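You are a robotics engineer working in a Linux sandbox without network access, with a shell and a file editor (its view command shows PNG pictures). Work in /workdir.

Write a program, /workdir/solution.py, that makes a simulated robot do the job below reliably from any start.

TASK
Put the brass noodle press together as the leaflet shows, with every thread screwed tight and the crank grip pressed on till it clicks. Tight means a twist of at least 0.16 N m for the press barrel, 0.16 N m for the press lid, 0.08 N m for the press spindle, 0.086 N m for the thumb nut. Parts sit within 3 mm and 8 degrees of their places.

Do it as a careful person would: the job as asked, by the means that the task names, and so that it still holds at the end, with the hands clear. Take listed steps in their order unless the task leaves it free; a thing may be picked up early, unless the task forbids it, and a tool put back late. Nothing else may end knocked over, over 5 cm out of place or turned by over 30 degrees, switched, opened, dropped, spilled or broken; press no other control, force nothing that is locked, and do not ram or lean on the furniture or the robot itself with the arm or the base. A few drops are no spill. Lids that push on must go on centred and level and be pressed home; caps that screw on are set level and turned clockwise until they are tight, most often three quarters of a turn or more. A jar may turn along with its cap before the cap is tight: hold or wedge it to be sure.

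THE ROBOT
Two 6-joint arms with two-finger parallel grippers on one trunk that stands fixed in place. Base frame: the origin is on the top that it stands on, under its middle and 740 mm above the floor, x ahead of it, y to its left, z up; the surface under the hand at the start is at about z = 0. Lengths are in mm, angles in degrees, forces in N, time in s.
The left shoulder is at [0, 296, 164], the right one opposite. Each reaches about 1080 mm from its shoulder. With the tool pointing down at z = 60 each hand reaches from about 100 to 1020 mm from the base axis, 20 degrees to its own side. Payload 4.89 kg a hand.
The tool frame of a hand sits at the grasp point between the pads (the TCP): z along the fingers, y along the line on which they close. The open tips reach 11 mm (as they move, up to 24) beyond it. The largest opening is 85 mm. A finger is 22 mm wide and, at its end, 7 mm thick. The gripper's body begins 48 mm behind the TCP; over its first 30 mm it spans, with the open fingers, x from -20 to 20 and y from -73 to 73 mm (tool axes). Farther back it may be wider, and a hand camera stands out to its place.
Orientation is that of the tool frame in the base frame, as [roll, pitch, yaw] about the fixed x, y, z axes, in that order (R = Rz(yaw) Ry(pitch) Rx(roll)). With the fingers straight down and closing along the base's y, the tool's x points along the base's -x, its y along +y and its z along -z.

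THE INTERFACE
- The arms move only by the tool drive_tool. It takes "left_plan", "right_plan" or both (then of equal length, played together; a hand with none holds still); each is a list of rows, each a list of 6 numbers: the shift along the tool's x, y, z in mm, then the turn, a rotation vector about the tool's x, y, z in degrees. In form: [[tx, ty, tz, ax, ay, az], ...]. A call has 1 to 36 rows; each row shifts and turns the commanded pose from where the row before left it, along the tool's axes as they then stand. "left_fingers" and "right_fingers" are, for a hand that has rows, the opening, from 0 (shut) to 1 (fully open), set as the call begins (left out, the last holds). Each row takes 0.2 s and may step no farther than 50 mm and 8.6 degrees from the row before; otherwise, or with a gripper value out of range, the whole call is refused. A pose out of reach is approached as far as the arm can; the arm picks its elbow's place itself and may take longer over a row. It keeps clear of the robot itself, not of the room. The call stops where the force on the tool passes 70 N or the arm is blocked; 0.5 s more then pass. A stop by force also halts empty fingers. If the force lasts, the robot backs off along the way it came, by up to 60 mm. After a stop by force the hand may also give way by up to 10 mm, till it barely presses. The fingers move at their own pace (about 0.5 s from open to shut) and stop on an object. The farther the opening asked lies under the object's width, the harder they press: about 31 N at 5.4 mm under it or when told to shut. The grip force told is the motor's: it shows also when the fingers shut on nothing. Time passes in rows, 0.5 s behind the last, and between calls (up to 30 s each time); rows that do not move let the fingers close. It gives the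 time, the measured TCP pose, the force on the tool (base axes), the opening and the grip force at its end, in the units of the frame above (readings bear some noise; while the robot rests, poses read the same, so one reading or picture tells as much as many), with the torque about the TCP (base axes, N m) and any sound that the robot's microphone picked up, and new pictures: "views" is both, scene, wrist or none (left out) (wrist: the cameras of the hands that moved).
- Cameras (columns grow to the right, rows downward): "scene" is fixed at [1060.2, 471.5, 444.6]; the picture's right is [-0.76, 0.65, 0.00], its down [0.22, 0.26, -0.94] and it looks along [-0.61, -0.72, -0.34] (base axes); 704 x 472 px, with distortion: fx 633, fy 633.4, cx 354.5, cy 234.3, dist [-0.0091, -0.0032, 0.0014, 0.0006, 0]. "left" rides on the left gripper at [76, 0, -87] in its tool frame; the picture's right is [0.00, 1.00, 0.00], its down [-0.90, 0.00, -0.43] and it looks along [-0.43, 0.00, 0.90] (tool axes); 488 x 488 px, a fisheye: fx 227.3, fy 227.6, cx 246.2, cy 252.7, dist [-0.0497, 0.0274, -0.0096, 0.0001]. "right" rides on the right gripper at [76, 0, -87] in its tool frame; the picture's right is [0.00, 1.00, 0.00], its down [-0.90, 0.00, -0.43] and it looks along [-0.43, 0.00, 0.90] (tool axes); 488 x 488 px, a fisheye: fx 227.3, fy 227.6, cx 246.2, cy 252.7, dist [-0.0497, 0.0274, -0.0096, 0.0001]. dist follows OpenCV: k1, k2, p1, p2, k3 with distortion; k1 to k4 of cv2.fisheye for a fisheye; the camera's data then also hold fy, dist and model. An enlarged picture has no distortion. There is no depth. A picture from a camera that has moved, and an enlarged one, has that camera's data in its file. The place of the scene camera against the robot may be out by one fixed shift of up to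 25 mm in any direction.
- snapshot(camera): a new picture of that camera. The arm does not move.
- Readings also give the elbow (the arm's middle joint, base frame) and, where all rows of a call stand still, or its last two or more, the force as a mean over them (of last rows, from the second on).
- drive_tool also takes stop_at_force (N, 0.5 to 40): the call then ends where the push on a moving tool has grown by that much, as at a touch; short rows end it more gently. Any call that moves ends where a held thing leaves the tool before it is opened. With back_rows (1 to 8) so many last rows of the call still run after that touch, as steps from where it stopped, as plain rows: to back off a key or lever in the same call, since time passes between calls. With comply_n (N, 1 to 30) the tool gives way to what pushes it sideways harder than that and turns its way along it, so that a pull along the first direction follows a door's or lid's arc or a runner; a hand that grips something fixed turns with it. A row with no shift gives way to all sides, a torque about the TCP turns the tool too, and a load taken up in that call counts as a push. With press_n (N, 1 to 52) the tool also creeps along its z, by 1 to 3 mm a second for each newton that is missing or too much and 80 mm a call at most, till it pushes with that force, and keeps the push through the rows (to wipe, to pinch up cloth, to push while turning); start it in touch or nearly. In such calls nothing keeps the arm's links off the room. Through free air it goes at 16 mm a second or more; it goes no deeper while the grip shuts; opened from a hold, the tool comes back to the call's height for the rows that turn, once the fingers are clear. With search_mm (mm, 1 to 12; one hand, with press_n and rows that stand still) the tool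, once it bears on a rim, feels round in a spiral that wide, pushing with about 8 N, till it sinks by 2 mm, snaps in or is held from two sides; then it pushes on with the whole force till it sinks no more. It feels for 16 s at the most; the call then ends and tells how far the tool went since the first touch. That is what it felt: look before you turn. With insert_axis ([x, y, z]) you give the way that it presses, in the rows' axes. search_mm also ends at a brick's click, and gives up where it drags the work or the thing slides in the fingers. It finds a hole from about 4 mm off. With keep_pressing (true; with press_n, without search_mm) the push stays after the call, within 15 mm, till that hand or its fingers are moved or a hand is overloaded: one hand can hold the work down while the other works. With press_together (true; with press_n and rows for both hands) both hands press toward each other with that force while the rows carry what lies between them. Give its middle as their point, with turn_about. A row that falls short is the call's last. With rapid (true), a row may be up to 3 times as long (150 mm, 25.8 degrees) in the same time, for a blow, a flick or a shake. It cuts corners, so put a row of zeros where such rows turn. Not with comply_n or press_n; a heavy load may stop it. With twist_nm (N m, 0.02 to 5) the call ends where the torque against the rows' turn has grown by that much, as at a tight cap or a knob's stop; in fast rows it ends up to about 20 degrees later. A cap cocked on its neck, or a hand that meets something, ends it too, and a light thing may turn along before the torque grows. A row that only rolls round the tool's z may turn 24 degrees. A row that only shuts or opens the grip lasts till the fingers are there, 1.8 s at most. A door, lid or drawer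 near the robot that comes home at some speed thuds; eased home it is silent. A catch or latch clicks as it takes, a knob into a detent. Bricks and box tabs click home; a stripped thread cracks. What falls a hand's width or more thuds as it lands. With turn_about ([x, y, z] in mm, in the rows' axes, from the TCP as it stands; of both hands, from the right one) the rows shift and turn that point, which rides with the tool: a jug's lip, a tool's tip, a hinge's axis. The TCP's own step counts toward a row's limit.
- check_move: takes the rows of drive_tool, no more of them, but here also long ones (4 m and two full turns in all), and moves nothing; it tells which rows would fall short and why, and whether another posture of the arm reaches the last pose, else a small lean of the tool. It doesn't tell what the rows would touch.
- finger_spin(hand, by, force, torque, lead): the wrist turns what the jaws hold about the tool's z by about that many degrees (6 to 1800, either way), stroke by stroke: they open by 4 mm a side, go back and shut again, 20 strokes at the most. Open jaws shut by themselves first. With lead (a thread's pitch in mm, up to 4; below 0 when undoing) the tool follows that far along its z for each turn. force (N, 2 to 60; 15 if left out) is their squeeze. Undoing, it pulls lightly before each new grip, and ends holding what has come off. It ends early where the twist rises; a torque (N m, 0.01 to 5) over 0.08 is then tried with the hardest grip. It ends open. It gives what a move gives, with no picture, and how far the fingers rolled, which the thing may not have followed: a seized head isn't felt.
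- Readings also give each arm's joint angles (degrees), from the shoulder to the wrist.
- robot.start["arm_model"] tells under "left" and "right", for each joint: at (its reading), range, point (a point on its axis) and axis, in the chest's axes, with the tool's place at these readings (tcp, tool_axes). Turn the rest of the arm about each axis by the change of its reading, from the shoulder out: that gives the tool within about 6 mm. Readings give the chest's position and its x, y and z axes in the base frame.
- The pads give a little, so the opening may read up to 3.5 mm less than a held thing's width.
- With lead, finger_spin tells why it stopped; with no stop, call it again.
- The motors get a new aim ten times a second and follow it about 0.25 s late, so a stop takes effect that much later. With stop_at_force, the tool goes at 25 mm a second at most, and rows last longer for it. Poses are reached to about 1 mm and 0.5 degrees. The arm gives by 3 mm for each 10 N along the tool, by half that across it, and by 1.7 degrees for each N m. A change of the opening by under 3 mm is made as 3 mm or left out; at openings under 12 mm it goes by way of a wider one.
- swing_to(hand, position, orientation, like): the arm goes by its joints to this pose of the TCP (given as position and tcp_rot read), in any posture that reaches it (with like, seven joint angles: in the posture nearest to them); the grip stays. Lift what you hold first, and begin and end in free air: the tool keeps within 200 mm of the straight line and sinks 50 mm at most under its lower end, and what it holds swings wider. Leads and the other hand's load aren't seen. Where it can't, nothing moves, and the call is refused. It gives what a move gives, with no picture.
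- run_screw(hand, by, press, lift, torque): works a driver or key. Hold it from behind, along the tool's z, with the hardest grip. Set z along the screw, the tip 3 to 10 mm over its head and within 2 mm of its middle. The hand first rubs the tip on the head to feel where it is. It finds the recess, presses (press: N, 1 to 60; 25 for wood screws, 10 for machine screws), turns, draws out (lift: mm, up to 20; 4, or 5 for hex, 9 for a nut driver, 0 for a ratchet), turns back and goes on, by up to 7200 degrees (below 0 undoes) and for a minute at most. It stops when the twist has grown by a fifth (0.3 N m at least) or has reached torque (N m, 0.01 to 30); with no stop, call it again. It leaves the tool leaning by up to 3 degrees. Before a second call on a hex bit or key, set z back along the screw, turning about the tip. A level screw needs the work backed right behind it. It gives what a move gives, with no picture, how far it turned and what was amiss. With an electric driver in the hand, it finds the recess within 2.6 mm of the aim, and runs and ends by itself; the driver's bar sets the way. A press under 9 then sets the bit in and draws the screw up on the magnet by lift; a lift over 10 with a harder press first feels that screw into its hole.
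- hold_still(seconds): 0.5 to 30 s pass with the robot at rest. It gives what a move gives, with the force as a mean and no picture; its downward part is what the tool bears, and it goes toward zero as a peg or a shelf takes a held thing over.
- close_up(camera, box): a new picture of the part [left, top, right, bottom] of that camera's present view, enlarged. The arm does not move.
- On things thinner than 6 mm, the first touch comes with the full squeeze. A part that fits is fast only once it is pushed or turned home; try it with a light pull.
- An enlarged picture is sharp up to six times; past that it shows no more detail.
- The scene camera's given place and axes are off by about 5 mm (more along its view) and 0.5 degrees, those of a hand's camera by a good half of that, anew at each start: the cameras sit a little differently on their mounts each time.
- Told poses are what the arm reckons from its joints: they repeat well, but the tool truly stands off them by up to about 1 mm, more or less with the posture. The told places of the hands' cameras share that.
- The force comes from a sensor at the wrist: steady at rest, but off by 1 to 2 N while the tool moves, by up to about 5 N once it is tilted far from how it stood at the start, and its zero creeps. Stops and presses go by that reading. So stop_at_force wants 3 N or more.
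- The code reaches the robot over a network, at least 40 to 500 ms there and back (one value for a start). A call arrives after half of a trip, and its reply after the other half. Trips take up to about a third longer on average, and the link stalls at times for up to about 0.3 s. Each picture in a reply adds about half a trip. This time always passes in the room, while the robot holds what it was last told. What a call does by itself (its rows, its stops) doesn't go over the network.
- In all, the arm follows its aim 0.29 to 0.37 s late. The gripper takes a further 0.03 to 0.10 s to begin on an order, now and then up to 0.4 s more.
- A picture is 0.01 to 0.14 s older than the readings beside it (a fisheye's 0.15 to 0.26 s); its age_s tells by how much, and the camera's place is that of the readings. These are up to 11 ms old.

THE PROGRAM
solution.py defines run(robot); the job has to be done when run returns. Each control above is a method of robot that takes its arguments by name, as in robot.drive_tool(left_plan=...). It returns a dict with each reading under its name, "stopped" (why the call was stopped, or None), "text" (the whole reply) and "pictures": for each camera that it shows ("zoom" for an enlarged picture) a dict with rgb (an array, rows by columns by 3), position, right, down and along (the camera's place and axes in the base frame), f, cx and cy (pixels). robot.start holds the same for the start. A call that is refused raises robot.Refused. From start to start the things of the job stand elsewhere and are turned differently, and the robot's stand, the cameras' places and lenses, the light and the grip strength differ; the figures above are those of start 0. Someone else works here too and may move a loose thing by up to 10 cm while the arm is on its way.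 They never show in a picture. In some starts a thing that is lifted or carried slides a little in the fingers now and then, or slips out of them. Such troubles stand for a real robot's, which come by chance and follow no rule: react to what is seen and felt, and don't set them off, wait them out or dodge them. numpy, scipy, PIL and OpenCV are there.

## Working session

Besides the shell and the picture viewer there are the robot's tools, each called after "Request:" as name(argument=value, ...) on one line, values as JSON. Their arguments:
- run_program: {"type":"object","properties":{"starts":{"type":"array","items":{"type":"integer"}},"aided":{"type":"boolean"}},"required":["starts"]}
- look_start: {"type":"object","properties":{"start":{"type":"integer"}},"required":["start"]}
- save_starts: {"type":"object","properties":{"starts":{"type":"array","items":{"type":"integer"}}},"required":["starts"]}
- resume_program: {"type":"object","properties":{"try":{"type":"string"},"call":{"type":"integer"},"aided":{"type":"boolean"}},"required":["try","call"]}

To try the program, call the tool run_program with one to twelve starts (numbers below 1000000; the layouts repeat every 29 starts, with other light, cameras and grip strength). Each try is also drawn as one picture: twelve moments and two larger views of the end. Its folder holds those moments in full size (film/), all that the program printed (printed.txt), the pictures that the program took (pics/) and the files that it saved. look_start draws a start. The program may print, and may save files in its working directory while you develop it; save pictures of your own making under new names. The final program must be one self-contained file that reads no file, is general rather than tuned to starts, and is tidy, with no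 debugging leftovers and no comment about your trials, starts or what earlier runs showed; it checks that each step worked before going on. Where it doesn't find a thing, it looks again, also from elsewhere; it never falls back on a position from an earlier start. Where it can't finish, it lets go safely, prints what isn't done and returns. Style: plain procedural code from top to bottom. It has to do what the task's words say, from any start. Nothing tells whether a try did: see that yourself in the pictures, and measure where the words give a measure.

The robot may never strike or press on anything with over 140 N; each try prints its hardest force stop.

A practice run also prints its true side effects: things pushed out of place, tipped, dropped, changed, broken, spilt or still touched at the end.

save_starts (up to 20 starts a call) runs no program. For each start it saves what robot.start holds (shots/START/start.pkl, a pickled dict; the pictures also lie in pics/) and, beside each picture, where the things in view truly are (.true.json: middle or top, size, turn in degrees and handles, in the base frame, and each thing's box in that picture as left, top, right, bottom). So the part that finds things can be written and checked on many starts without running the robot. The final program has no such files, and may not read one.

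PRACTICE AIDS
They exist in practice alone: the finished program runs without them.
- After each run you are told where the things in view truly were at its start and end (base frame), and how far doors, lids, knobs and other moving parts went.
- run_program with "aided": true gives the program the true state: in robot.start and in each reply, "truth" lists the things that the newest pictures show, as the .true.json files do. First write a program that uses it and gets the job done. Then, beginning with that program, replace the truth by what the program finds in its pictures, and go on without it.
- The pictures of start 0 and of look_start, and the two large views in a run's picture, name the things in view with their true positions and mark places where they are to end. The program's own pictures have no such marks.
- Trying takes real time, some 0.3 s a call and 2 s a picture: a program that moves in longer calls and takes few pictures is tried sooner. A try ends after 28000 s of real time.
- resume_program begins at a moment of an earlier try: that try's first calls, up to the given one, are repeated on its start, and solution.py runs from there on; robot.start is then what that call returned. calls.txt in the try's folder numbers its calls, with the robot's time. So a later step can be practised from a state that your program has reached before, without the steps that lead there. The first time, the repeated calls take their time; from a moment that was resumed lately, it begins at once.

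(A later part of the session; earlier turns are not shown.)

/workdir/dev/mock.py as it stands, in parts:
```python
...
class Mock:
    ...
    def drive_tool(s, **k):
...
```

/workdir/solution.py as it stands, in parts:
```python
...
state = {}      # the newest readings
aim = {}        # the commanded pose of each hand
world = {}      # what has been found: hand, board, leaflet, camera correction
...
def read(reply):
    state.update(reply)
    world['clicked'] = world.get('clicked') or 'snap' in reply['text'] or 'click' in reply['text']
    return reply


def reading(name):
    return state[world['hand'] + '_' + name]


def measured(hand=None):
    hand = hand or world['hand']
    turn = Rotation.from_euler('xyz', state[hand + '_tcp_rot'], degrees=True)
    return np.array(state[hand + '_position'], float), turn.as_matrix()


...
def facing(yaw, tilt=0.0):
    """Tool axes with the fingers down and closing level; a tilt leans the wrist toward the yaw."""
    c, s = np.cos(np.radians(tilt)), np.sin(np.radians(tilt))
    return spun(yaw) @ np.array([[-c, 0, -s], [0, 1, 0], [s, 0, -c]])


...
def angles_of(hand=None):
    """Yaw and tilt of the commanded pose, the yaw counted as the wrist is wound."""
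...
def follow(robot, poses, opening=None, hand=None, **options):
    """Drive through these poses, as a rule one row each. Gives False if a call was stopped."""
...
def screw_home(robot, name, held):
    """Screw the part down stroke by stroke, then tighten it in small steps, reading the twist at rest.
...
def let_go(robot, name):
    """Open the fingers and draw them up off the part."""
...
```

```bash
cd /workdir && ls runs/002_start0 runs/002_start0/pics | head -40; ls -la pics | head
```

```text
runs/002_start0:
calls.txt
film
film.png
pics
printed.txt
solution.py

runs/002_start0/pics:
000_left.json
000_left.png
000_right.json
000_right.png
000_scene.json
000_scene.png
001_zoom.json
001_zoom.png
002_zoom.json
002_zoom.png
003_zoom.json
003_zoom.png
004_zoom.json
004_zoom.png
005_zoom.json
005_zoom.png
006_zoom.json
006_zoom.png
007_zoom.json
007_zoom.png
008_zoom.json
008_zoom.png
009_zoom.json
009_zoom.png
total 8
drwxr-xr-x 2 agent agent 4096 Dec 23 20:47 .
drwxr-xr-x 9 agent agent 4096 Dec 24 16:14 ..
```

```bash
cd /workdir && grep -n "def \|^[A-Z_]* = " solution.py | sed -n 1,200p
```

```text
12:UP = np.array([0.0, 0.0, 1.0])
13:BOARD_TOP = 12.0
14:BOARD_HALF = np.array([360.0, 170.0])
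15:STAND_PLATE = 62.0
17:ORDER = ['die', 'barrel', 'piston', 'lid', 'spindle', 'crank', 'nut', 'grip']
22:PARTS = {
40:TILTS = (-45, 55)    # how far the hand can tilt close over the board
41:CRANK_ARM = 64.0
42:CRANK_REST = 20.0
51:def frame_lines(x0, x1, half, z):
56:def all_round(shape):
67:SHAPES = {
105:FAINT = 0.04    # a colour gradient of this size counts as half an edge
110:def read(reply):
116:def reading(name):
120:def measured(hand=None):
126:def level(yaw):
130:def spun(yaw):
134:def yaw_of(axes):
138:def lean_of(axes):
142:def lean_toward(axes, yaw):
146:def wrap(angle, period=360.0):
150:def facing(yaw, tilt=0.0):
156:def side_of(hand):
160:def angles_of(hand=None):
169:def tip_reach(opening):
174:def follow(robot, poses, opening=None, hand=None, **options):
202:def line(start, end, step):
216:def stance(hand=None):
222:def move(robot, place, yaw, tilt=0.0, step=40.0, rest=0, hand=None, **options):
229:def straight(start, end, step):
234:def shift(robot, place, step=40.0, rest=0, **options):
240:def rise(robot, height, **options):
244:def rise_to(robot, height, **options):
249:def set_fingers(robot, opening):
256:def heading_of(wrist, hand=None):
264:def hand_balls(opening):
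277:def arm_balls(place, axes):
297:def leaflet_points(middle, yaw):
304:def leaflet_gap(place, axes, hand_shape):
319:def fixtures():
331:def balls_of(name, pose):
346:def base_of(name, pose):
352:def posts_of(name):
359:def part_posts(skip=None):
363:def obstacles(skip=None):
367:def post_gaps(balls, posts):
374:def sight_gaps(points, eye, posts):
380:def arm_strain(place, yaw, tilt, posts):
389:def hand_strain(place, yaw, tilt, opening, posts):
396:def through(stops, step):
400:def route(stops, step, shape, posts, room):
412:def travel(robot, place, yaw, tilt=0.0, held=None, rest=0, **options):
434:def camera_axes(picture):
438:def view_of(picture):
445:def view_from(place, tool):
452:def snap(robot):
456:def zoom(robot, middle, radius):
465:def pixels(view, points):
476:def sample(image, where):
485:def edge_field(image, blur):
494:def edges_of(view, blur):
501:def solid_of(name):
511:def outline(name, pose, view, every=1):
554:def traced(view, pose, points, ways):
562:def agreement(field, normals):
569:def scale_of(view, point):
574:def sweep(name, pose, views, shifts, grain):
586:def nudged(name, pose, change):
593:def edge_offsets(view, at, normals, window):
606:def settle(name, pose, views, spread):
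631:def locate(name, pose, views, span):
650:def greenness(view):
660:def flat_grid(xs, ys, z):
665:def find_board(views):
679:def in_sight(view, points):
689:def tint_of(view, points):
696:def sketch(name):
711:def likely_poses(name, view):
736:def fit_border(views, images, rim, middle, yaw, stages):
752:def true_up_board(views):
769:def find_leaflet(views):
785:def part_zoom(robot, name, pose, margin):
793:def clear_enough(name, share):
797:def see_loose(robot, name, pose, reach, any_level=False):
812:def in_hand(name, pose, share):
820:def pose_of(held):
825:def see_taken(robot, name):
843:def see_held(robot, held):
860:def see_on_press(robot, name):
883:def see_pin(robot):
899:def viewpoints():
915:def claimed(name, pose, view):
921:def survey(robot):
955:def calibrate(sightings):
957:    def misses(guess):
971:def look_around(robot):
1021:def extent_of(name):
1027:def screened(view, points, posts, clouds=()):
1037:def changes(cells, before, new):
1049:def oddities(cells, view, new):
1059:def newcomers(name, cells, before, after):
1071:def new_spots(name, pairs, near):
1083:def close_viewpoints(spot, earlier):
1098:def attitudes(name):
1107:def sunk(name, pose):
1114:def evidence(name, pose, share, views):
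1126:def any_pose(name, spot, views):
1149:def see_fallen(robot, name, spot):
1162:def see_spots(robot, name, pairs, near):
1166:def search(robot, name):
1183:def grasp_point(name, tilt):
1191:def grasp_place(name, pose, yaw, tilt):
1196:def grasp_choices(name, tilts, tried):
1218:def best_grasp(name, tried):
1225:def cramped(name, yaw, tilt, opening):
1230:def gripping():
1234:def holding(name):
1238:def pick(robot, name, tried):
1272:def odd_holds(name, pose):
1289:def odd_grasp(name, pose, hold, tilt):
1300:def strain_to_retake(name, pose, posts):
1312:def resting_place(held, tilt):
1336:def put_down(robot, held, tilt):
1354:def righting_choices(name, tried):
1373:def awkward(name, tried):
1381:def turn_up(robot, name, tried):
1405:def start_yaw(held):
1415:def carry(robot, held, yaw):
1431:def insert(robot, held, yaw):
1455:def caught(robot, held):
1468:def set_on(robot, held):
1488:def turn_down(robot, held, angle, step, **options):
1504:def regrip(robot, name, turned):
1515:def screw_home(robot, name, held):
1546:def let_go(robot, name):
1555:def press_grip(robot):
1572:def seated(name, height):
1581:def fit_part(robot, name):
1610:def aim_at_next(robot, name):
1621:def withdraw(robot):
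1630:def run(robot):
```

```bash
cd /workdir && python3 - <<'E'
import cv2,glob,numpy as np
ims=[]
for f in sorted(glob.glob('runs/002_start0/pics/*_zoom.png')):
    im=cv2.imread(f); print(f,im.shape)
    h,w=im.shape[:2]; s=460/max(h,w)
    im=cv2.resize(im,(int(w*s),int(h*s)),interpolation=cv2.INTER_AREA)
    c=np.zeros((460,460,3),np.uint8); c[:im.shape[0],:im.shape[1]]=im
    cv2.putText(c,f[-12:-9],(4,18),0,0.6,(0,255,255),2); ims.append(c)
while len(ims)%3: ims.append(np.zeros_like(ims[0]))
cv2.imwrite('tmp/leaf_sheet.png',np.vstack([np.hstack(ims[i:i+3]) for i in range(0,len(ims),3)]))
E
sed -n 1400,1648p solution.py
```

```text
runs/002_start0/pics/001_zoom.png (474, 704, 3)
runs/002_start0/pics/002_zoom.png (474, 704, 3)
runs/002_start0/pics/003_zoom.png (474, 704, 3)
runs/002_start0/pics/004_zoom.png (474, 704, 3)
runs/002_start0/pics/005_zoom.png (474, 704, 3)
runs/002_start0/pics/006_zoom.png (474, 704, 3)
runs/002_start0/pics/007_zoom.png (474, 704, 3)
runs/002_start0/pics/008_zoom.png (474, 704, 3)
runs/002_start0/pics/009_zoom.png (474, 704, 3)
    return True


# ---------------------------------------------------------------- setting it on the press

def start_yaw(held):
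    """The hand's yaw for setting the part on: wound back for a thread, and so that the crank lies along the board."""
    heading, board_yaw = heading_of(world['target']), world['board'][1]
    if held['name'] == 'crank':
        return heading + np.clip(wrap(world['crank yaw'] - heading), -171, 171)
    if held['name'] == 'spindle':
        return heading + 150 - (heading + 150 + held['square'] - board_yaw) % 90
    return heading + (150 if 'pitch' in PARTS[held['name']] else 0)


def carry(robot, held, yaw):
    """Bring the held part over its seat: low across the board, then up beside the press."""
    name = held['name']
    target = np.r_[world['target'][:2], PARTS[name]['rim'] + 12] - facing(yaw, held['tilt']) @ held['pose'][0]
    start = aim[world['hand']][0]
    away = np.linalg.norm((start - target)[:2])
    if away > 200:
        beside = np.r_[target[:2] + (start - target)[:2] * 160 / away, start[2] + 10]
        posts = obstacles(name)
        near = np.linalg.norm(posts[:, :2] - beside[:2], axis=1) < posts[:, 2] + 70
        beside[2] += max(posts[near, 3], default=BOARD_TOP) - pose_of(held)[0][2]
        if not travel(robot, beside, angles_of()[0], held['tilt'], held):
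            return False
    return travel(robot, target, yaw, held['tilt'], held, rest=1)


def insert(robot, held, yaw):
    """Lower the part into its seat, feeling for it where it lands on a rim. Gives whether it went in."""
    name, part, hand = held['name'], PARTS[held['name']], world['hand']
    axes = facing(yaw, held['tilt'])
    above = np.r_[world['target'][:2], part['rim'] + 3.5]
    if not move(robot, above - axes @ held['pose'][0], yaw, held['tilt'], step=3, rest=1, stop_at_force=4):
        return False
    off = pose_of(held)[0] - above
    way = [aim[hand][0]]
    for height, step in ((part['rim'] - 4, 1.5), (part['stop'] + 5, 4.0), (part['stop'] - 2, 1.2)):
        place = aim[hand][0] - np.r_[0.7 * off[:2], off[2]] + (max(height, part['stop'] - 2) - above[2]) * UP
        if place[2] < way[-1][2]:
            way += straight(way[-1], place, step)
    follow(robot, [(place, axes) for place in way[1:]], stop_at_force=4)
    for options in (dict(press_n=7), dict(press_n=8, search_mm=3)):
        if pose_of(held)[0][2] < part['stop'] + 1.2 or not holding(name):
            break
        follow(robot, [aim[hand]] * 5, insert_axis=[float(v) for v in -axes[2]], **options)
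        if part['stop'] + 3 < pose_of(held)[0][2] < part['rim'] - 3:
            rise(robot, part['stop'] - 2 - pose_of(held)[0][2], step=2, stop_at_force=5)
    off = pose_of(held)[0] - np.r_[above[:2], part['stop']]
    return holding(name) and -6 < off[2] < 2.2 and np.linalg.norm(off[:2]) < 4.5


def caught(robot, held):
    """Draw the held part up out of its seat, if it is there, in steps too short to lift the press from its blocks.
    Gives whether it sticks."""
    part, foot = PARTS[held['name']], pose_of(held)[0]
    if np.linalg.norm((foot - world['target'])[:2]) < 10 and foot[2] > part['home'] - 8:
        for _ in np.arange(foot[2], part['rim'] + 6, 4):
            rise(robot, 4)
            if reading('wrist_force')[2] < -4.5:
                rise(robot, -4)
                return True
    return False


def set_on(robot, held):
    """Carry the part to the press and seat it. Where it won't go in, it is stood on the board again."""
    name, yaw = held['name'], start_yaw(held)
    for turn in (0, 3, -3):
        if carry(robot, held, yaw + turn) and holding(name):
            if not see_held(robot, held):
                break
            if insert(robot, held, yaw + turn) or caught(robot, held):
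                return True
        if not holding(name):
            places.pop(name)
            return False
    put_down(robot, held, np.clip(held['tilt'], *TILTS))
    if name == 'grip':
        see_pin(robot)
    return False


# ---------------------------------------------------------------- making it fast

def turn_down(robot, held, angle, step, **options):
    """Turn the held part clockwise about its own axis, following its thread.
    Gives the angle turned and whether it ran free."""
    (place, yaw, tilt), local = stance(), held['pose'][0]
    foot = place + facing(yaw, tilt) @ local
    if tilt or abs(local[0]) > 2:
        step = min(step, 8.4)
    count = max(1, int(np.ceil(abs(angle) / step)))
    poses = []
    for turned in np.arange(1, count + 1) * angle / count:
        axes = facing(yaw - turned, tilt)
        poses.append((foot - axes @ local - PARTS[held['name']]['pitch'] * turned / 360 * UP, axes))
    free = follow(robot, poses, **options)
    return yaw - angles_of()[0], free


def regrip(robot, name, turned):
    """Wind the wrist back with open fingers and take the seated part from straight above."""
    part, yaw = PARTS[name], heading_of(world['target']) + 150
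    foot = np.r_[world['target'][:2], max(part['stop'] - part['pitch'] * turned / 360, part['home'])]
    set_fingers(robot, part['width'] + 9)
    move(robot, foot - facing(yaw) @ grasp_point(name, 0), yaw, step=10)
    zero = reading('wrist_torque')[2]
    set_fingers(robot, 0)
    return dict(name=name, tilt=0.0, pose=(grasp_point(name, 0), facing(0).T), zero=zero)


def screw_home(robot, name, held):
    """Screw the part down stroke by stroke, then tighten it in small steps, reading the twist at rest.
    A part that isn't held stands in its seat, and its height tells how far it has been turned at the most."""
    part = PARTS[name]
    total, turned = 360 * part['turns'], 0.0
    if held is None:
        turned = 360 * (part['stop'] + 0.7 - places[name][0][2]) / part['pitch']
    for _ in range(int(total / 280) + 7):
        held = held or regrip(robot, name, turned)
        if not holding(name):
            return False
        room, free, done = angles_of()[0] - heading_of(world['target']) + 150, True, 0.0
        if turned < total - 100:
            angle = min(room if held['tilt'] == 0 else 90, total - 70 - turned)
            done, free = turn_down(robot, held, angle, 23.9, twist_nm=0.1)
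            turned, room = turned + done, room - done
        if free and turned >= total - 100 and room > 20:
            done, free = turn_down(robot, held, room, 5.0, twist_nm=0.08)
            turned, room = turned + done, room - done
        if not free and turned < total - 250:
            turned += turn_down(robot, held, -min(done + 15, 60), 8.0)[0]
            room = -90
        while not free and room > -10:
            done, _ = turn_down(robot, held, 2.0, 2.0)
            turned, room = turned + done, room - done
            if reading('wrist_torque')[2] - held.get('zero', 0.0) >= part['twist']:
                return True
        held = None
    return False


def let_go(robot, name):
    """Open the fingers and draw them up off the part."""
    part = PARTS[name]
    if reading('width') < part['width'] + 4:
        set_fingers(robot, part['width'] + (4 if name == 'piston' else 10))
    top = max(part['stop'] + part['bulk'][-1][1], part['rim'] + 10 * (name == 'crank'))
    rise_to(robot, top + 50, step=10)


def press_grip(robot):
    """Push the grip home with the shut finger tips, harder if need be, till it clicks."""
    top = PARTS['grip']['stop'] + PARTS['grip']['bulk'][-1][1]
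    over = np.r_[world['target'][:2], top + tip_reach(0) + 12]
    for force in (27, 36, 45):
        move(robot, over, angles_of()[0], opening=0, rest=3)
        if rise(robot, -18, step=2, stop_at_force=4):
            break
        follow(robot, [aim[world['hand']]] * 10, press_n=force)
        if world['clicked']:
            break
    rise_to(robot, over[2] + 15, step=15)
    return world['clicked']


# ---------------------------------------------------------------- the job

def seated(name, height):
    """Whether the part was last seen straight on its seat, no higher than this."""
    if name not in places:
        return False
    foot, axes = places[name]
    return (np.linalg.norm((foot - world['target'])[:2]) < (8 if name == 'grip' else 3)
            and PARTS[name]['home'] - 3 < foot[2] < height and lean_of(axes) < (10 if name == 'crank' else 5))


def fit_part(robot, name):
    """Fetch one part, set it on and make it fast, starting over where a step didn't work."""
    part, tried = PARTS[name], []
    world['clicked'] = False
    for _ in range(12):
        if name not in places and not search(robot, name):
            return False
        held = None
        if awkward(name, tried):
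            if not turn_up(robot, name, tried):
                return False
            continue
        if not seated(name, part['stop'] + 2.5):
            held = pick(robot, name, tried)
            if held is not None and abs(held['tilt']) > 10:
                put_down(robot, held, held['tilt'])
                continue
            if held is None or not (caught(robot, held) or set_on(robot, held)):
                continue
        fast = screw_home(robot, name, held) if 'pitch' in part else True
        let_go(robot, name)
        if name == 'grip':
            fast = press_grip(robot)
        see_on_press(robot, name)
        if fast and seated(name, part['home'] + 2.5):
            return True
    return False


def aim_at_next(robot, name):
    """Take the place of the next seat from the part that has just been fitted."""
    foot, axes = places[name]
    if name in ('barrel', 'lid', 'spindle'):
        world['target'] = foot + PARTS[name]['bulk'][-1][1] * axes[:, 2]
    if name == 'spindle':
        world['crank yaw'] = world['board'][1] + wrap(world['square'] - world['board'][1], 90)
    if name == 'nut':
        see_pin(robot)


def withdraw(robot):
    """Set down whatever is still held, and lift the open hand clear."""
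    aim[world['hand']] = measured()
    if gripping():
        rise(robot, 20 - measured()[0][2], step=5, stop_at_force=4)
        set_fingers(robot, reading('width') + 10)
    rise_to(robot, 340, step=20)


def run(robot):
    read(robot.start)
    world['hand'] = 'right'
    world['base'] = {}
    for hand in ('left', 'right'):
        aim[hand] = measured(hand)
        world['base'][hand] = np.array(state['chest position']) + state['arm_model'][hand]['point'][0]
    try:
        if look_around(robot):
            for name in ORDER:
                if not fit_part(robot, name):
                    break
                fitted.append(name)
                aim_at_next(robot, name)
    except robot.Refused as refusal:
        print('A move was refused:', refusal)
    withdraw(robot)
    missing = [name for name in ORDER if name not in fitted]
    print('Not fitted: ' + ', '.join(missing) if missing else 'The press is assembled.')
```

View /workdir/tmp/leaf_sheet.png

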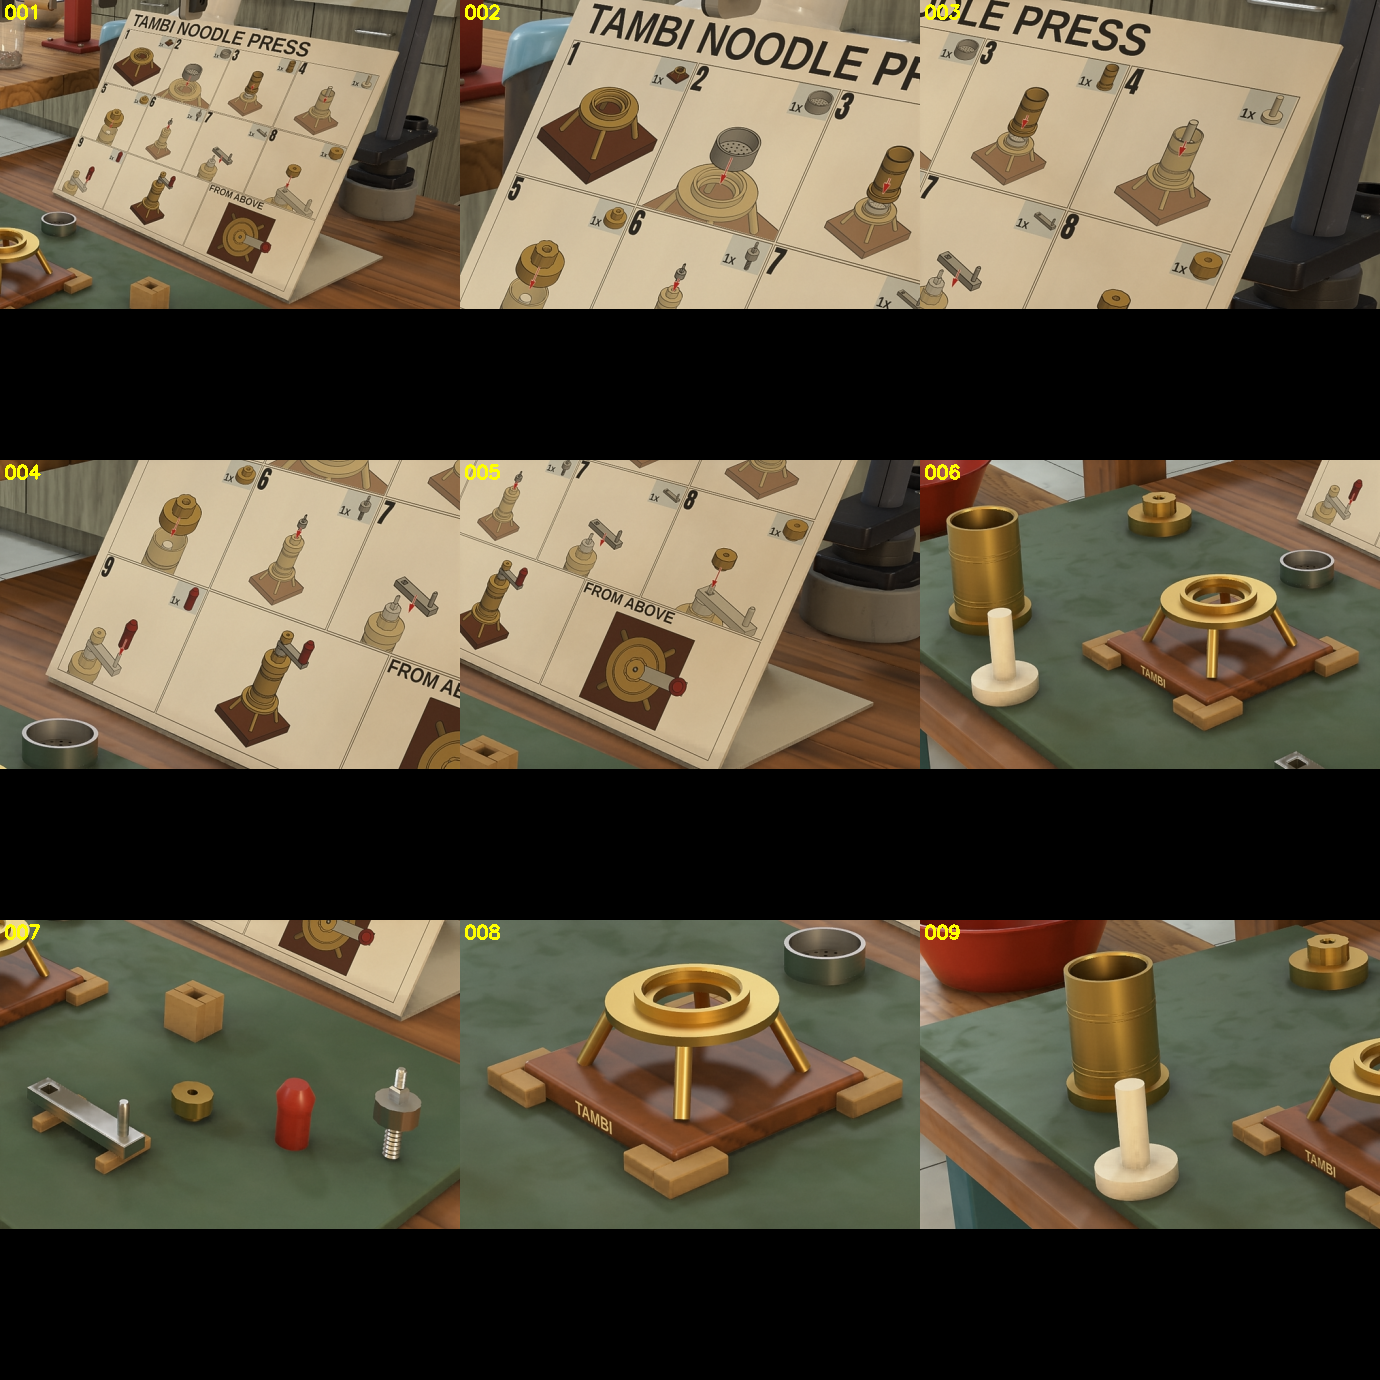

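```bash
cd /workdir && head -5 runs/041_start127/calls.txt; awk 'NR>=140 && NR<=250' runs/041_start127/calls.txt | cut -c1-200; ls dev; cat dev/build.sh
```

```text
1 1.7 s drive_tool
2 4.5 s drive_tool
3 6.6 s drive_tool
4 6.8 s close_up
5 7.3 s snapshot
140 227.9 s drive_tool
141 231.5 s drive_tool
142 232.8 s drive_tool
143 234.6 s drive_tool
144 237.8 s drive_tool
145 238.8 s drive_tool
146 239.9 s drive_tool
147 240.9 s drive_tool
148 241.9 s drive_tool
149 243.0 s drive_tool
150 244.0 s drive_tool
151 245.3 s drive_tool
152 247.2 s drive_tool
153 249.0 s drive_tool
154 249.2 s close_up
155 252.3 s drive_tool
156 252.6 s close_up
157 255.9 s drive_tool
158 256.1 s close_up
159 257.4 s drive_tool
160 260.0 s drive_tool
161 260.3 s close_up
162 261.5 s drive_tool
163 262.7 s drive_tool
164 262.9 s close_up
165 265.2 s drive_tool
166 268.9 s drive_tool
167 269.1 s close_up
168 271.1 s drive_tool
169 274.4 s drive_tool
170 277.6 s drive_tool
171 278.9 s drive_tool
172 282.6 s drive_tool
173 283.8 s drive_tool
174 287.2 s drive_tool
175 288.5 s drive_tool
176 291.9 s drive_tool
177 293.2 s drive_tool
178 297.0 s drive_tool
179 298.7 s drive_tool
180 302.2 s drive_tool
181 303.6 s drive_tool
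182 307.1 s drive_tool
183 308.3 s drive_tool
184 311.8 s drive_tool
185 313.1 s drive_tool
186 317.4 s drive_tool
187 318.7 s drive_tool
188 322.2 s drive_tool
189 323.4 s drive_tool
190 326.9 s drive_tool
191 328.1 s drive_tool
192 331.5 s drive_tool
193 332.7 s drive_tool
194 336.4 s drive_tool
195 337.8 s drive_tool
196 341.2 s drive_tool
197 342.5 s drive_tool
198 344.0 s drive_tool
199 352.8 s drive_tool
200 356.3 s drive_tool
201 357.5 s drive_tool
202 361.4 s drive_tool
203 362.6 s drive_tool
204 364.0 s drive_tool
205 365.1 s drive_tool
206 366.1 s drive_tool
207 367.1 s drive_tool
208 368.1 s drive_tool
209 369.2 s drive_tool
210 370.2 s drive_tool
211 371.2 s drive_tool
212 372.3 s drive_tool
213 373.5 s drive_tool
214 374.7 s drive_tool
215 377.0 s drive_tool
216 378.6 s drive_tool
217 378.9 s close_up
218 381.8 s drive_tool
219 382.1 s close_up
220 386.2 s drive_tool
221 386.4 s close_up
222 388.0 s drive_tool
223 389.8 s drive_tool
224 390.1 s close_up
225 391.3 s drive_tool
226 392.5 s drive_tool
227 392.7 s close_up
228 396.6 s drive_tool
229 396.8 s close_up
230 400.9 s drive_tool
231 404.6 s drive_tool
232 405.9 s drive_tool
233 407.9 s drive_tool
234 409.4 s drive_tool
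235 409.6 s close_up
236 412.6 s drive_tool
237 412.8 s close_up
238 417.8 s drive_tool
239 418.1 s close_up
240 419.3 s drive_tool
241 421.1 s drive_tool
242 421.4 s close_up
243 422.6 s drive_tool
244 423.8 s drive_tool
245 424.0 s close_up
246 425.8 s drive_tool
247 430.1 s drive_tool
248 430.3 s close_up
249 432.0 s drive_tool
250 434.7 s drive_tool
aid.py
base.py
bd.sh
bp.py
build.sh
build_truth.sh
c_truth.py
d_job_old.py
drop.py
drop2.py
e1.py
e10.py
e2.py
e3.py
e4.py
e5.py
e6.py
e7.py
e8.py
e9.py
ep.py
layouts.py
lib.py
mkresume.py
mock.py
mont.py
names.py
rec.py
rs.sh
rz.py
sheet.py
sub.py
swivel.py
t_all.py
t_any.py
t_board.py
t_cal.py
t_col.py
t_cost.py
t_dim.py
t_drop.py
t_fall.py
t_fit.py
t_moves.py
t_one.py
t_orth.py
t_ov.py
t_pin.py
t_rig.py
t_rig2.py
t_ring.py
t_sp.py
t_spots2.py
t_spots3.py
#!/bin/bash
cd /workdir
S="src/a1_head.py src/a2_shapes.py src/b_motion.py src/c1_fit.py src/c2_find.py src/c3_see.py src/c4_lost.py src/d_job.py"
if [ "$1" = final ]; then
  python3 - $S <<'PY'
import sys,re
parts=[re.sub(r'(?m)^\s*log\(.*\n','',open(f).read()).strip('\n') for f in sys.argv[1:]]
open('solution.py','w').write('\n\n\n'.join(parts)+'\n')
PY
else
  for f in $S dev/aid.py $2; do cat $f; echo; echo; done > solution.py
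fi
python3 -m py_compile solution.py && rm -rf __pycache__ && wc -l solution.py
```

```bash
cd /workdir && sed -n 105,255p solution.py; sed -n 810,897p solution.py
```

```text
FAINT = 0.04    # a colour gradient of this size counts as half an edge


# ---------------------------------------------------------------- moving

def read(reply):
    state.update(reply)
    world['clicked'] = world.get('clicked') or 'snap' in reply['text'] or 'click' in reply['text']
    return reply


def reading(name):
    return state[world['hand'] + '_' + name]


def measured(hand=None):
    hand = hand or world['hand']
    turn = Rotation.from_euler('xyz', state[hand + '_tcp_rot'], degrees=True)
    return np.array(state[hand + '_position'], float), turn.as_matrix()


def level(yaw):
    return np.array([np.cos(np.radians(yaw)), np.sin(np.radians(yaw)), 0.0])


def spun(yaw):
    return np.column_stack([level(yaw), level(yaw + 90), UP])


def yaw_of(axes):
    return np.degrees(np.arctan2(axes[1, 0], axes[0, 0]))


def lean_of(axes):
    return np.degrees(np.arccos(np.clip(axes[2, 2], -1, 1)))


def lean_toward(axes, yaw):
    return np.degrees(np.arctan2(axes[:, 2] @ level(yaw), axes[2, 2]))


def wrap(angle, period=360.0):
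    return (angle + period / 2) % period - period / 2


def facing(yaw, tilt=0.0):
    """Tool axes with the fingers down and closing level; a tilt leans the wrist toward the yaw."""
    c, s = np.cos(np.radians(tilt)), np.sin(np.radians(tilt))
    return spun(yaw) @ np.array([[-c, 0, -s], [0, 1, 0], [s, 0, -c]])


def side_of(hand):
    return 1 if hand == 'right' else -1


def angles_of(hand=None):
    """Yaw and tilt of the commanded pose, the yaw counted as the wrist is wound."""
    hand = hand or world['hand']
    axes, joints = aim[hand][1], state[hand + '_joint angles']
    wound = side_of(hand) * (joints[0] - joints[6])
    yaw = np.degrees(np.arctan2(-axes[0, 1], axes[1, 1]))
    return wound + wrap(yaw - wound), np.degrees(np.arcsin(axes[2, 0]))


def tip_reach(opening):
    """How far the finger tips stand out beyond the TCP."""
    return float(np.interp(opening, [0, 10, 25, 40, 55, 70, 85], [24, 24.2, 23.8, 22.4, 19.8, 16.2, 10.9]))


def follow(robot, poses, opening=None, hand=None, **options):
    """Drive through these poses, as a rule one row each. Gives False if a call was stopped."""
    hand = hand or world['hand']
    rows, (place, axes) = [], aim[hand]
    for next_place, next_axes in poses:
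        turn = Rotation.from_matrix(axes.T @ next_axes).as_rotvec(degrees=True)
        shift = axes.T @ (next_place - place)
        only_rolls = np.abs(turn[:2]).max() < 4e-4 and np.linalg.norm(shift) < 0.95
        count = int(np.linalg.norm(turn) / (24.0 if only_rolls else 8.5)) + 1
        for _ in range(count):
            row = np.r_[axes.T @ (next_place - place), turn] / count
            rows.append([round(float(v), 3) + 0.0 for v in row])
            axes = axes @ Rotation.from_rotvec(turn / count, degrees=True).as_matrix()
        place, axes = next_place, next_axes
    if opening is not None:
        options[hand + '_fingers'] = float(np.clip(opening / 85, 0, 1))
    for first in range(0, len(rows), 36):
        reply = read(robot.drive_tool(**{hand + '_plan': rows[first:first + 36]}, **options))
        if reply['stopped']:
            break
    now = measured(hand)
    if reply['stopped'] or 'press_n' in options or np.linalg.norm(now[0] - place) > 4.0:
        aim[hand] = now
    else:
        aim[hand] = (now[0] if len(rows) > 1 and not any(rows[-1]) else place, axes)
    return not reply['stopped']


def line(start, end, step):
    """Poses on the straight way between two (place, yaw, tilt). An upright hand does the rest of a long roll last."""
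    start, end = np.r_[start[0], start[1:]], np.r_[end[0], end[1:]]
    length, roll = np.linalg.norm((end - start)[:3]), end[3] - start[3]
    if start[4] == end[4] == 0:
        count = int(np.ceil(length / step))
        corner = np.r_[end[:3], start[3] + np.clip(roll, -8.4 * count, 8.4 * count), 0.0]
        legs = [(start, corner, count), (corner, end, int(np.ceil(abs(end[3] - corner[3]) / 23.9 - 1e-6)))]
    else:
        legs = [(start, end, int(np.ceil(max(length / step, np.hypot(roll, end[4] - start[4]) / 8.4))))]
    way = [a + (b - a) * (i + 1) / count for a, b, count in legs for i in range(count)]
    return [(w[:3], facing(w[3], w[4])) for w in way]


def stance(hand=None):
    """The commanded pose as (place, yaw, tilt)."""
    yaw, tilt = angles_of(hand)
    return aim[hand or world['hand']][0], yaw, tilt if abs(tilt) > 1 else 0.0


def move(robot, place, yaw, tilt=0.0, step=40.0, rest=0, hand=None, **options):
    """Go straight to a pose and stand still there for some rows."""
    end = (np.array(place, float), yaw, tilt)
    poses = line(stance(hand), end, step)[:-1] + [(end[0], facing(yaw, tilt))] * (1 + rest)
    return follow(robot, poses, hand=hand, **options)


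def straight(start, end, step):
    count = max(1, int(np.ceil(np.linalg.norm(end - start) / step)))
    return [start + (end - start) * (i + 1) / count for i in range(count)]


def shift(robot, place, step=40.0, rest=0, **options):
    """Go straight to a place without turning."""
    start, axes = aim[world['hand']]
    return follow(robot, [(p, axes) for p in straight(start, place, step) + [place] * rest], **options)


def rise(robot, height, **options):
    return shift(robot, aim[world['hand']][0] + height * UP, **options)


def rise_to(robot, height, **options):
    if aim[world['hand']][0][2] < height - 1:
        rise(robot, height - aim[world['hand']][0][2], **options)


def set_fingers(robot, opening):
    follow(robot, [aim[world['hand']]], opening)
    return reading('width')


# ---------------------------------------------------------------- keeping clear



def in_hand(name, pose, share):
    """How a part at this pose lies in the hand: its pose in the tool frame and the hand's tilt that sets it upright."""
    place, tool = measured()
    axes = tool.T @ pose[1]
    tilt = np.degrees(np.arctan2(axes[0, 2], -axes[2, 2]))
    return dict(name=name, pose=(tool.T @ (pose[0] - place), axes), share=share, tilt=tilt if abs(tilt) > 2.5 else 0.0)


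def pose_of(held):
    place, tool = measured()
    return place + tool @ held['pose'][0], tool @ held['pose'][1]


def see_taken(robot, name):
    """How the part lies in the fingers that have just shut on it."""
    foot, axes = places[name]
    if name != 'crank':
        closing = measured()[1][:, 1]
        ahead = np.cross(closing, axes[:, 2]) / np.linalg.norm(np.cross(closing, axes[:, 2]))
        axes = np.column_stack([ahead, np.cross(axes[:, 2], ahead), axes[:, 2]])
    view = part_zoom(robot, name, (foot, axes), 4)
    loose, sunk = (6.0, 1.0) if lean_of(axes) > 2 else (SHAPES[name].get('wobble', 0.4), 0.3)
    pose, share = locate(name, (foot, axes), [view], [1.5, 1.5, sunk, loose, loose, 2.0 * (name == 'crank')])
    if share < 0.4:
        pose = (foot, axes)
    held = in_hand(name, pose, share)
    if name == 'spindle':
        held['square'] = yaw_of(locate('square', pose, [view], [0.3, 0.3, 0.3, 0, 0, 45])[0][1]) - angles_of()[0]
    return held


def see_held(robot, held):
    """Measure the carried part again, as it may have slid or swung round between the pads.
    Gives whether it shows, and still lies straight enough in the hand and far enough out of it to be set on."""
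    name, pose, tilt = held['name'], pose_of(held), held['tilt']
    view, loose = part_zoom(robot, name, pose, 6), SHAPES[name].get('wobble', 0.4)
    found, share = settle(name, pose, [view], [0.7, 0.3, 1, loose / 3, 1.5, 0.5 * (name == 'crank')])
    for span in ([1, 0.5, 6, loose, 9, 0.5], [5, 1, 12, loose, 18, 0.5], [12, 1, 16, 1.7, 60, 0.5]):
        if share < 0.85 * held['share']:
            fit = locate(name, pose, [view], span)
            if fit[1] > 1.15 * share:
                found, share = fit
    if share > 0.35:
        held.update(in_hand(name, found, held['share']))
    deeper = (grasp_point(name, tilt) - held['pose'][0])[2]
    return share > 0.55 * held['share'] and abs(held['tilt'] - tilt) < 12 and deeper < 6


def see_on_press(robot, name):
    """Look at the part's seat from two sides. Notes where the part stands there, and gives whether it does."""
    part, target = PARTS[name], world['target']
    top = max([post[3] for other in fitted for post in posts_of(other)] + [part['stop'] + part['bulk'][-1][1]])
    pose = (np.r_[target[:2], part['home']], spun(world['crank yaw'] if name == 'crank' else 0))
    heading, views = heading_of(target), []
    for side in (-90, 90) if angles_of()[0] < heading else (90, -90):
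        travel(robot, np.r_[target[:2], top + 45], heading + side, opening=85, rest=1)
        views.append(part_zoom(robot, name, pose, 8))
    shape, droop = 'stem' if name == 'piston' else name, 9 if name == 'crank' else 1
    found, share = locate(shape, pose, views, [3, 3, 3, 1, droop, 5 * (name == 'crank')])
    if share < 0.48:
        half = (part['rim'] - part['home']) / 2
        found, share = locate(name, (pose[0] + half * UP, pose[1]), views, [6, 6, half + 4, 9, 9, 0])
    places.pop(name, None)
    if share < 0.48:
        return False
    places[name] = found
    if name == 'spindle':
        world['square'] = yaw_of(locate('square', found, views, [0.3, 0.3, 0.3, 0, 0, 45])[0][1])
    return True


def see_pin(robot):
    """Measure the crank's pin from two sides and make it the target."""
    pose = (np.r_[places['nut'][0][:2], PARTS['crank']['home']], spun(yaw_of(places['crank'][1])))
    pin = np.array([CRANK_ARM, 0, 31])
    world['target'] = pose[0] + pose[1] @ pin
    heading, views = heading_of(world['target']), []
    for side in (-90, 90) if angles_of()[0] < heading else (90, -90):
        travel(robot, world['target'] + 45 * UP, heading + side, opening=85, rest=1)
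        views.append(zoom(robot, world['target'] - 12 * UP, 32))
    for turn in (6, 45):
        found, share = locate('pin', pose, views, [1, 1, 1, 1, 1, turn])
        if share > 0.5:
            places['crank'], world['target'] = found, found[0] + found[1] @ pin
            break
```

```bash
cd /workdir && cat > tmp/probe127.py <<'E'
import numpy as np
def run(robot):
    s = robot.start
    print('START', s['stopped'], s['right_position'], s['right_tcp_rot'], s['right_wrist_force'], s['right_wrist_torque'], s['right_width'])
    print(s['text'][:600])
    r = robot.hold_still(seconds=0.5)
    print('rest', r['right_position'], r['right_wrist_force'])
    for i in range(10):
        r = robot.drive_tool(right_plan=[[0, 0, 0.6, 0, 0, 0], [0]*6, [0]*6])
        print(i, r['stopped'], r['right_position'], r['right_wrist_force'])
        if r['right_wrist_force'][2] > 9: break
E
cp tmp/probe127.py solution.py; python3 - <<'E'
import glob
# number of calls between the spindle's see_held picture and the next picture, and the durations after it
for rn in sorted(glob.glob('/workdir/runs/041_*')):
    calls=[l.split() for l in open(rn+'/calls.txt') if l.strip() and l[0].isdigit()]
    gaps=[]; last=0
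    for i,c in enumerate(calls):
        if c[3]!='drive_tool':
            if i-last>30: gaps.append((last,i))
            last=i
    out=[]
    for a,b in gaps:
        out.append((a+1,b-a,[round(float(calls[k+1][1])-float(calls[k][1]),1) for k in range(a,a+4)]))
    print(rn[-3:],out)
E
```

```text
124 [(173, 45, [1.7, 3.7, 3.2, 1.6]), (270, 47, [1.7, 2.8, 3.4, 1.3])]
125 [(155, 43, [1.9, 3.4, 3.3, 1.2]), (226, 41, [1.8, 2.5, 3.8, 1.3])]
126 [(200, 45, [1.6, 3.4, 3.6, 1.2]), (276, 38, [1.7, 2.6, 3.7, 2.0])]
127 [(167, 50, [2.0, 3.3, 3.2, 1.3]), (248, 42, [1.7, 2.7, 3.4, 1.3])]
128 [(171, 41, [1.9, 3.6, 3.6, 2.2]), (241, 40, [2.0, 2.7, 4.0, 1.4])]
129 [(191, 44, [2.2, 3.8, 3.0, 1.4]), (264, 40, [2.2, 2.7, 4.1, 1.5])]
130 [(174, 46, [1.9, 3.6, 3.2, 1.2]), (250, 43, [1.7, 2.3, 1.8, 3.9])]
131 [(115, 34, [1.6, 2.0, 4.1, 1.1]), (162, 43, [1.6, 3.9, 3.5, 1.1]), (235, 47, [1.7, 2.3, 3.7, 1.1])]
132 [(161, 42, [1.8, 3.5, 3.3, 1.2]), (233, 40, [1.8, 2.8, 3.9, 1.2])]
133 [(158, 44, [2.0, 3.7, 3.7, 1.4]), (231, 40, [2.0, 2.7, 3.6, 1.4])]
134 [(167, 33, [2.4, 3.0, 4.2, 1.5]), (212, 43, [2.3, 3.8, 3.9, 1.5]), (285, 46, [2.1, 3.0, 4.1, 1.6])]
141 [(162, 43, [1.9, 4.1, 3.3, 1.2]), (236, 41, [1.8, 2.5, 3.8, 1.7])]
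```

Request:
resume_program(try="041_start127", call=169, aided=true)

```text
start 127: the program ran to its end; ended at 290 s after 11 calls; force stops 0; side effects: press spindle is still touched; picture: runs/042_start127/film.png
truly, at the start (base frame, mm): noodle die middle [688.0, -83.0, 20.0], turned -69.0 degrees; press piston middle [614.0, -440.0, 42.0], turned -98.0 degrees; press crank middle [635.0, 31.0, 36.0], turned 90.0 degrees; press barrel middle [423.0, -51.0, 55.0], turned -70.0 degrees; press lid middle [651.0, -290.0, 26.0], turned 45.0 degrees; press spindle middle [415.0, 33.0, 42.0], turned 33.0 degrees; thumb nut middle [508.0, 42.0, 20.0], turned -106.0 degrees; crank grip middle [584.0, 85.0, 32.0], turned 81.0 degrees; press stand middle [565.0, -160.0, 40.0], turned 90.0 degrees; tambi press work board middle [555.0, -160.0, 20.0], turned 90.0 degrees; tambi press leaflet middle [225.0, -160.0, 133.0], turned 90.0 degrees
truly, at the end (base frame, mm): noodle die middle [565.0, -159.0, 70.0], turned -72.0 degrees; press piston middle [565.0, -159.0, 108.0], turned -71.0 degrees; press crank middle [635.0, 31.0, 36.0], turned 90.0 degrees; press barrel middle [565.0, -159.0, 105.0], turned -108.0 degrees; press lid middle [565.0, -159.0, 151.0], turned -143.0 degrees; press spindle middle [565.0, -159.0, 178.0], turned 92.0 degrees; thumb nut middle [508.0, 42.0, 20.0], turned -106.0 degrees; crank grip middle [584.0, 85.0, 32.0], turned 81.0 degrees; press stand middle [565.0, -159.0, 40.0], turned 90.0 degrees; tambi press work board middle [555.0, -160.0, 20.0], turned 90.0 degrees; tambi press leaflet middle [225.0, -160.0, 133.0], turned 90.0 degrees
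START stopped in row 13 (right hand): the force on the tool changed by as much as was asked; the commanded pose now lies on the row's line, as far along as the tool got [565.0, -160.1, 202.9] [180.0, -0.3, -82.3] [1.1, -0.4, -0.2] [-0.02, 0.04, 0.0] 25.7
t: 274.4
left_position: [389.7, 286.4, 620.3]
left_tcp_rot: [180.0, 0.0, 180.0]
left_wrist_force: [-0.6, 0.3, -0.5]
left_wrist_torque: [-0.05, -0.08, -0.02]
left_width: 85.2
left_gripper_force: 0.2
left_joint angles: [-0.1, -6.6, 0.0, 51.8, 45.2, 90.0, -0.2]
left_elbow: [11.0, 412.8, 586.1]
right_position: [565.0, -160.1, 202.9]
right_tcp_rot: [180.0, -0.3, -82.3]
right_wrist_force: [1.1, -0.4, -0.2]
right_wrist_torque: [-0.02, 0.04, 0.0]
right_width: 25.7
right_gripper_force: 39.8
right_joint angles: [13.7, 11.5, 0.0, 98.7, 110.2, 90.3, -83.9]
right_elbow: [141.1, -393.0, 581.0]
right joints 
rest [564.6, -159.6, 203.5] [1.5, -1.1, -0.6]
0 None [564.9, -159.9, 202.4] [2.6, -1.5, -1.0]
1 None [564.8, -159.9, 202.5] [2.6, -1.4, -0.9]
2 None [564.5, -160.1, 201.6] [2.7, -2.1, -0.2]
3 None [564.5, -160.1, 201.6] [2.5, -2.2, -0.4]
4 None [564.7, -160.1, 201.5] [2.8, -1.9, 1.7]
5 None [564.7, -160.1, 201.5] [2.8, -1.8, 1.7]
6 None [564.8, -160.1, 201.4] [3.1, -2.0, 3.9]
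7 None [564.7, -160.1, 201.4] [2.1, -1.7, 6.2]
8 None [564.7, -160.1, 201.4] [2.1, -1.8, 6.1]
9 None [564.7, -160.1, 201.4] [1.4, -2.0, 8.5]
```

```bash
cd /workdir && diff -rq src tmp/src_041; cat > tmp/probe_tail.py <<'E'


def run(robot):
    read(robot.start)
    world['hand'] = 'right'
    world['base'] = {}
    for hand in ('left', 'right'):
        aim[hand] = measured(hand)
        world['base'][hand] = np.array(state['chest position']) + state['arm_model'][hand]['point'][0]
    aim['right'] = (aim['right'][0], facing(angles_of()[0]))
    world['target'] = np.array([565.0, -159.8, 165.0])
    held = dict(name='spindle', tilt=0.0, pose=(np.array([0, 0, 52.7]), facing(0).T))
    print('before', reading('position'), reading('tcp_rot'), reading('wrist_force'))
    follow(robot, [aim['right']] * 5, press_n=5)
    print('pressed', reading('position'), reading('tcp_rot'), reading('wrist_force'), state['text'][:200].replace('\n', ' | '))
    plain = turn_down
    def told(robot, held, angle, step, **options):
        out = plain(robot, held, angle, step, **options)
        print('turn', round(angle), [round(float(out[0]), 1), out[1]], reading('position'), reading('wrist_force'), reading('wrist_torque'))
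        return out
    globals()['turn_down'] = told
    print(screw_home(robot, 'spindle', held))
    let_go(robot, 'spindle')
E
cat tmp/final_041.py tmp/probe_tail.py > solution.py && python3 -m py_compile solution.py && rm -rf __pycache__
```

```text
(no output)
```

Request:
resume_program(try="041_start127", call=169, aided=true)

```text
start 127: the program ran to its end; ended at 362 s after 42 calls; force stops 0; side effects: none; picture: runs/043_start127/film.png
truly, at the start (base frame, mm): noodle die middle [688.0, -83.0, 20.0], turned -69.0 degrees; press piston middle [614.0, -440.0, 42.0], turned -98.0 degrees; press crank middle [635.0, 31.0, 36.0], turned 90.0 degrees; press barrel middle [423.0, -51.0, 55.0], turned -70.0 degrees; press lid middle [651.0, -290.0, 26.0], turned 45.0 degrees; press spindle middle [415.0, 33.0, 42.0], turned 33.0 degrees; thumb nut middle [508.0, 42.0, 20.0], turned -106.0 degrees; crank grip middle [584.0, 85.0, 32.0], turned 81.0 degrees; press stand middle [565.0, -160.0, 40.0], turned 90.0 degrees; tambi press work board middle [555.0, -160.0, 20.0], turned 90.0 degrees; tambi press leaflet middle [225.0, -160.0, 133.0], turned 90.0 degrees
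truly, at the end (base frame, mm): press crank middle [635.0, 31.0, 36.0], turned 90.0 degrees; press barrel middle [564.0, -159.0, 105.0], turned -109.0 degrees; press lid middle [564.0, -159.0, 152.0], turned -143.0 degrees; press spindle middle [564.0, -159.0, 170.0], turned 91.0 degrees; thumb nut middle [508.0, 42.0, 20.0], turned -106.0 degrees; crank grip middle [584.0, 85.0, 32.0], turned 81.0 degrees; press stand middle [564.0, -159.0, 40.0], turned 90.0 degrees; tambi press work board middle [555.0, -160.0, 20.0], turned 90.0 degrees; tambi press leaflet middle [225.0, -160.0, 133.0], turned 90.0 degrees
before [565.0, -160.1, 202.9] [180.0, -0.3, -82.3] [1.1, -0.4, -0.2]
pressed [565.5, -160.1, 201.4] [179.9, -0.3, -82.3] [3.2, -2.4, 4.2] t: 276.2 | left_position: [389.7, 286.4, 620.4] | left_tcp_rot: [180.0, 0.0, 180.0] | left_wrist_force: [-0.4, 0.3, -0.4] | left_mean force: [-0.35, 0.22, -0.44] | left_wrist_torque: [-0.05, -0.06, 0.0] | left_wi
turn 234 [234.1, True] [565.7, -158.8, 200.6] [3.4, 0.8, 3.5] [-0.13, -0.06, 0.02]
turn 300 [300.0, True] [564.0, -160.1, 199.3] [0.2, -3.3, 3.1] [-0.17, 0.16, 0.01]
turn 300 [300.0, True] [563.7, -160.4, 197.5] [-0.8, -2.4, 1.7] [-0.15, 0.12, 0.02]
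turn 300 [300.0, True] [564.0, -159.4, 196.5] [0.9, -3.3, 0.8] [-0.02, -0.02, 0.02]
turn 300 [300.0, True] [564.1, -159.6, 195.4] [3.9, -1.4, 0.0] [0.06, 0.03, 0.02]
turn 300 [300.0, True] [563.8, -160.0, 193.8] [0.7, -4.2, 1.1] [-0.03, 0.06, 0.01]
turn 300 [300.0, True] [564.1, -159.7, 192.6] [0.4, -0.1, 0.0] [0.03, 0.01, 0.02]
turn 56 [55.9, True] [564.2, -159.3, 192.2] [0.8, 0.8, 0.1] [-0.06, 0.07, 0.02]
turn 244 [52.8, False] [564.6, -159.0, 192.1] [0.4, -0.4, -0.1] [0.03, -0.05, -0.08]
turn 2 [2.0, True] [564.6, -159.0, 192.1] [0.5, -0.5, 0.4] [0.07, 0.03, 0.1]
turn 2 [2.0, True] [564.6, -159.0, 192.1] [0.7, 0.0, 0.7] [-0.02, 0.08, 0.11]
turn 2 [2.0, True] [564.6, -159.0, 192.1] [-0.2, -0.3, 1.0] [0.02, -0.03, 0.11]
turn 2 [2.0, True] [564.6, -159.0, 192.1] [-0.3, -0.2, 0.5] [0.02, -0.05, 0.13]
turn 2 [2.0, True] [564.7, -159.0, 192.1] [0.0, 0.3, 0.5] [-0.05, -0.01, 0.13]
turn 2 [2.0, True] [564.7, -159.0, 192.1] [0.2, -0.2, 0.2] [0.0, 0.03, 0.15]
turn 2 [2.0, True] [564.7, -159.0, 192.1] [-0.5, -0.3, 0.3] [0.01, -0.08, 0.16]
turn 2 [2.0, True] [564.7, -159.0, 192.1] [-0.2, -0.3, 0.9] [0.03, -0.04, 0.14]
turn 2 [2.0, True] [564.7, -159.0, 192.0] [-0.3, -0.3, 0.9] [0.02, -0.06, 0.28]
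True
```

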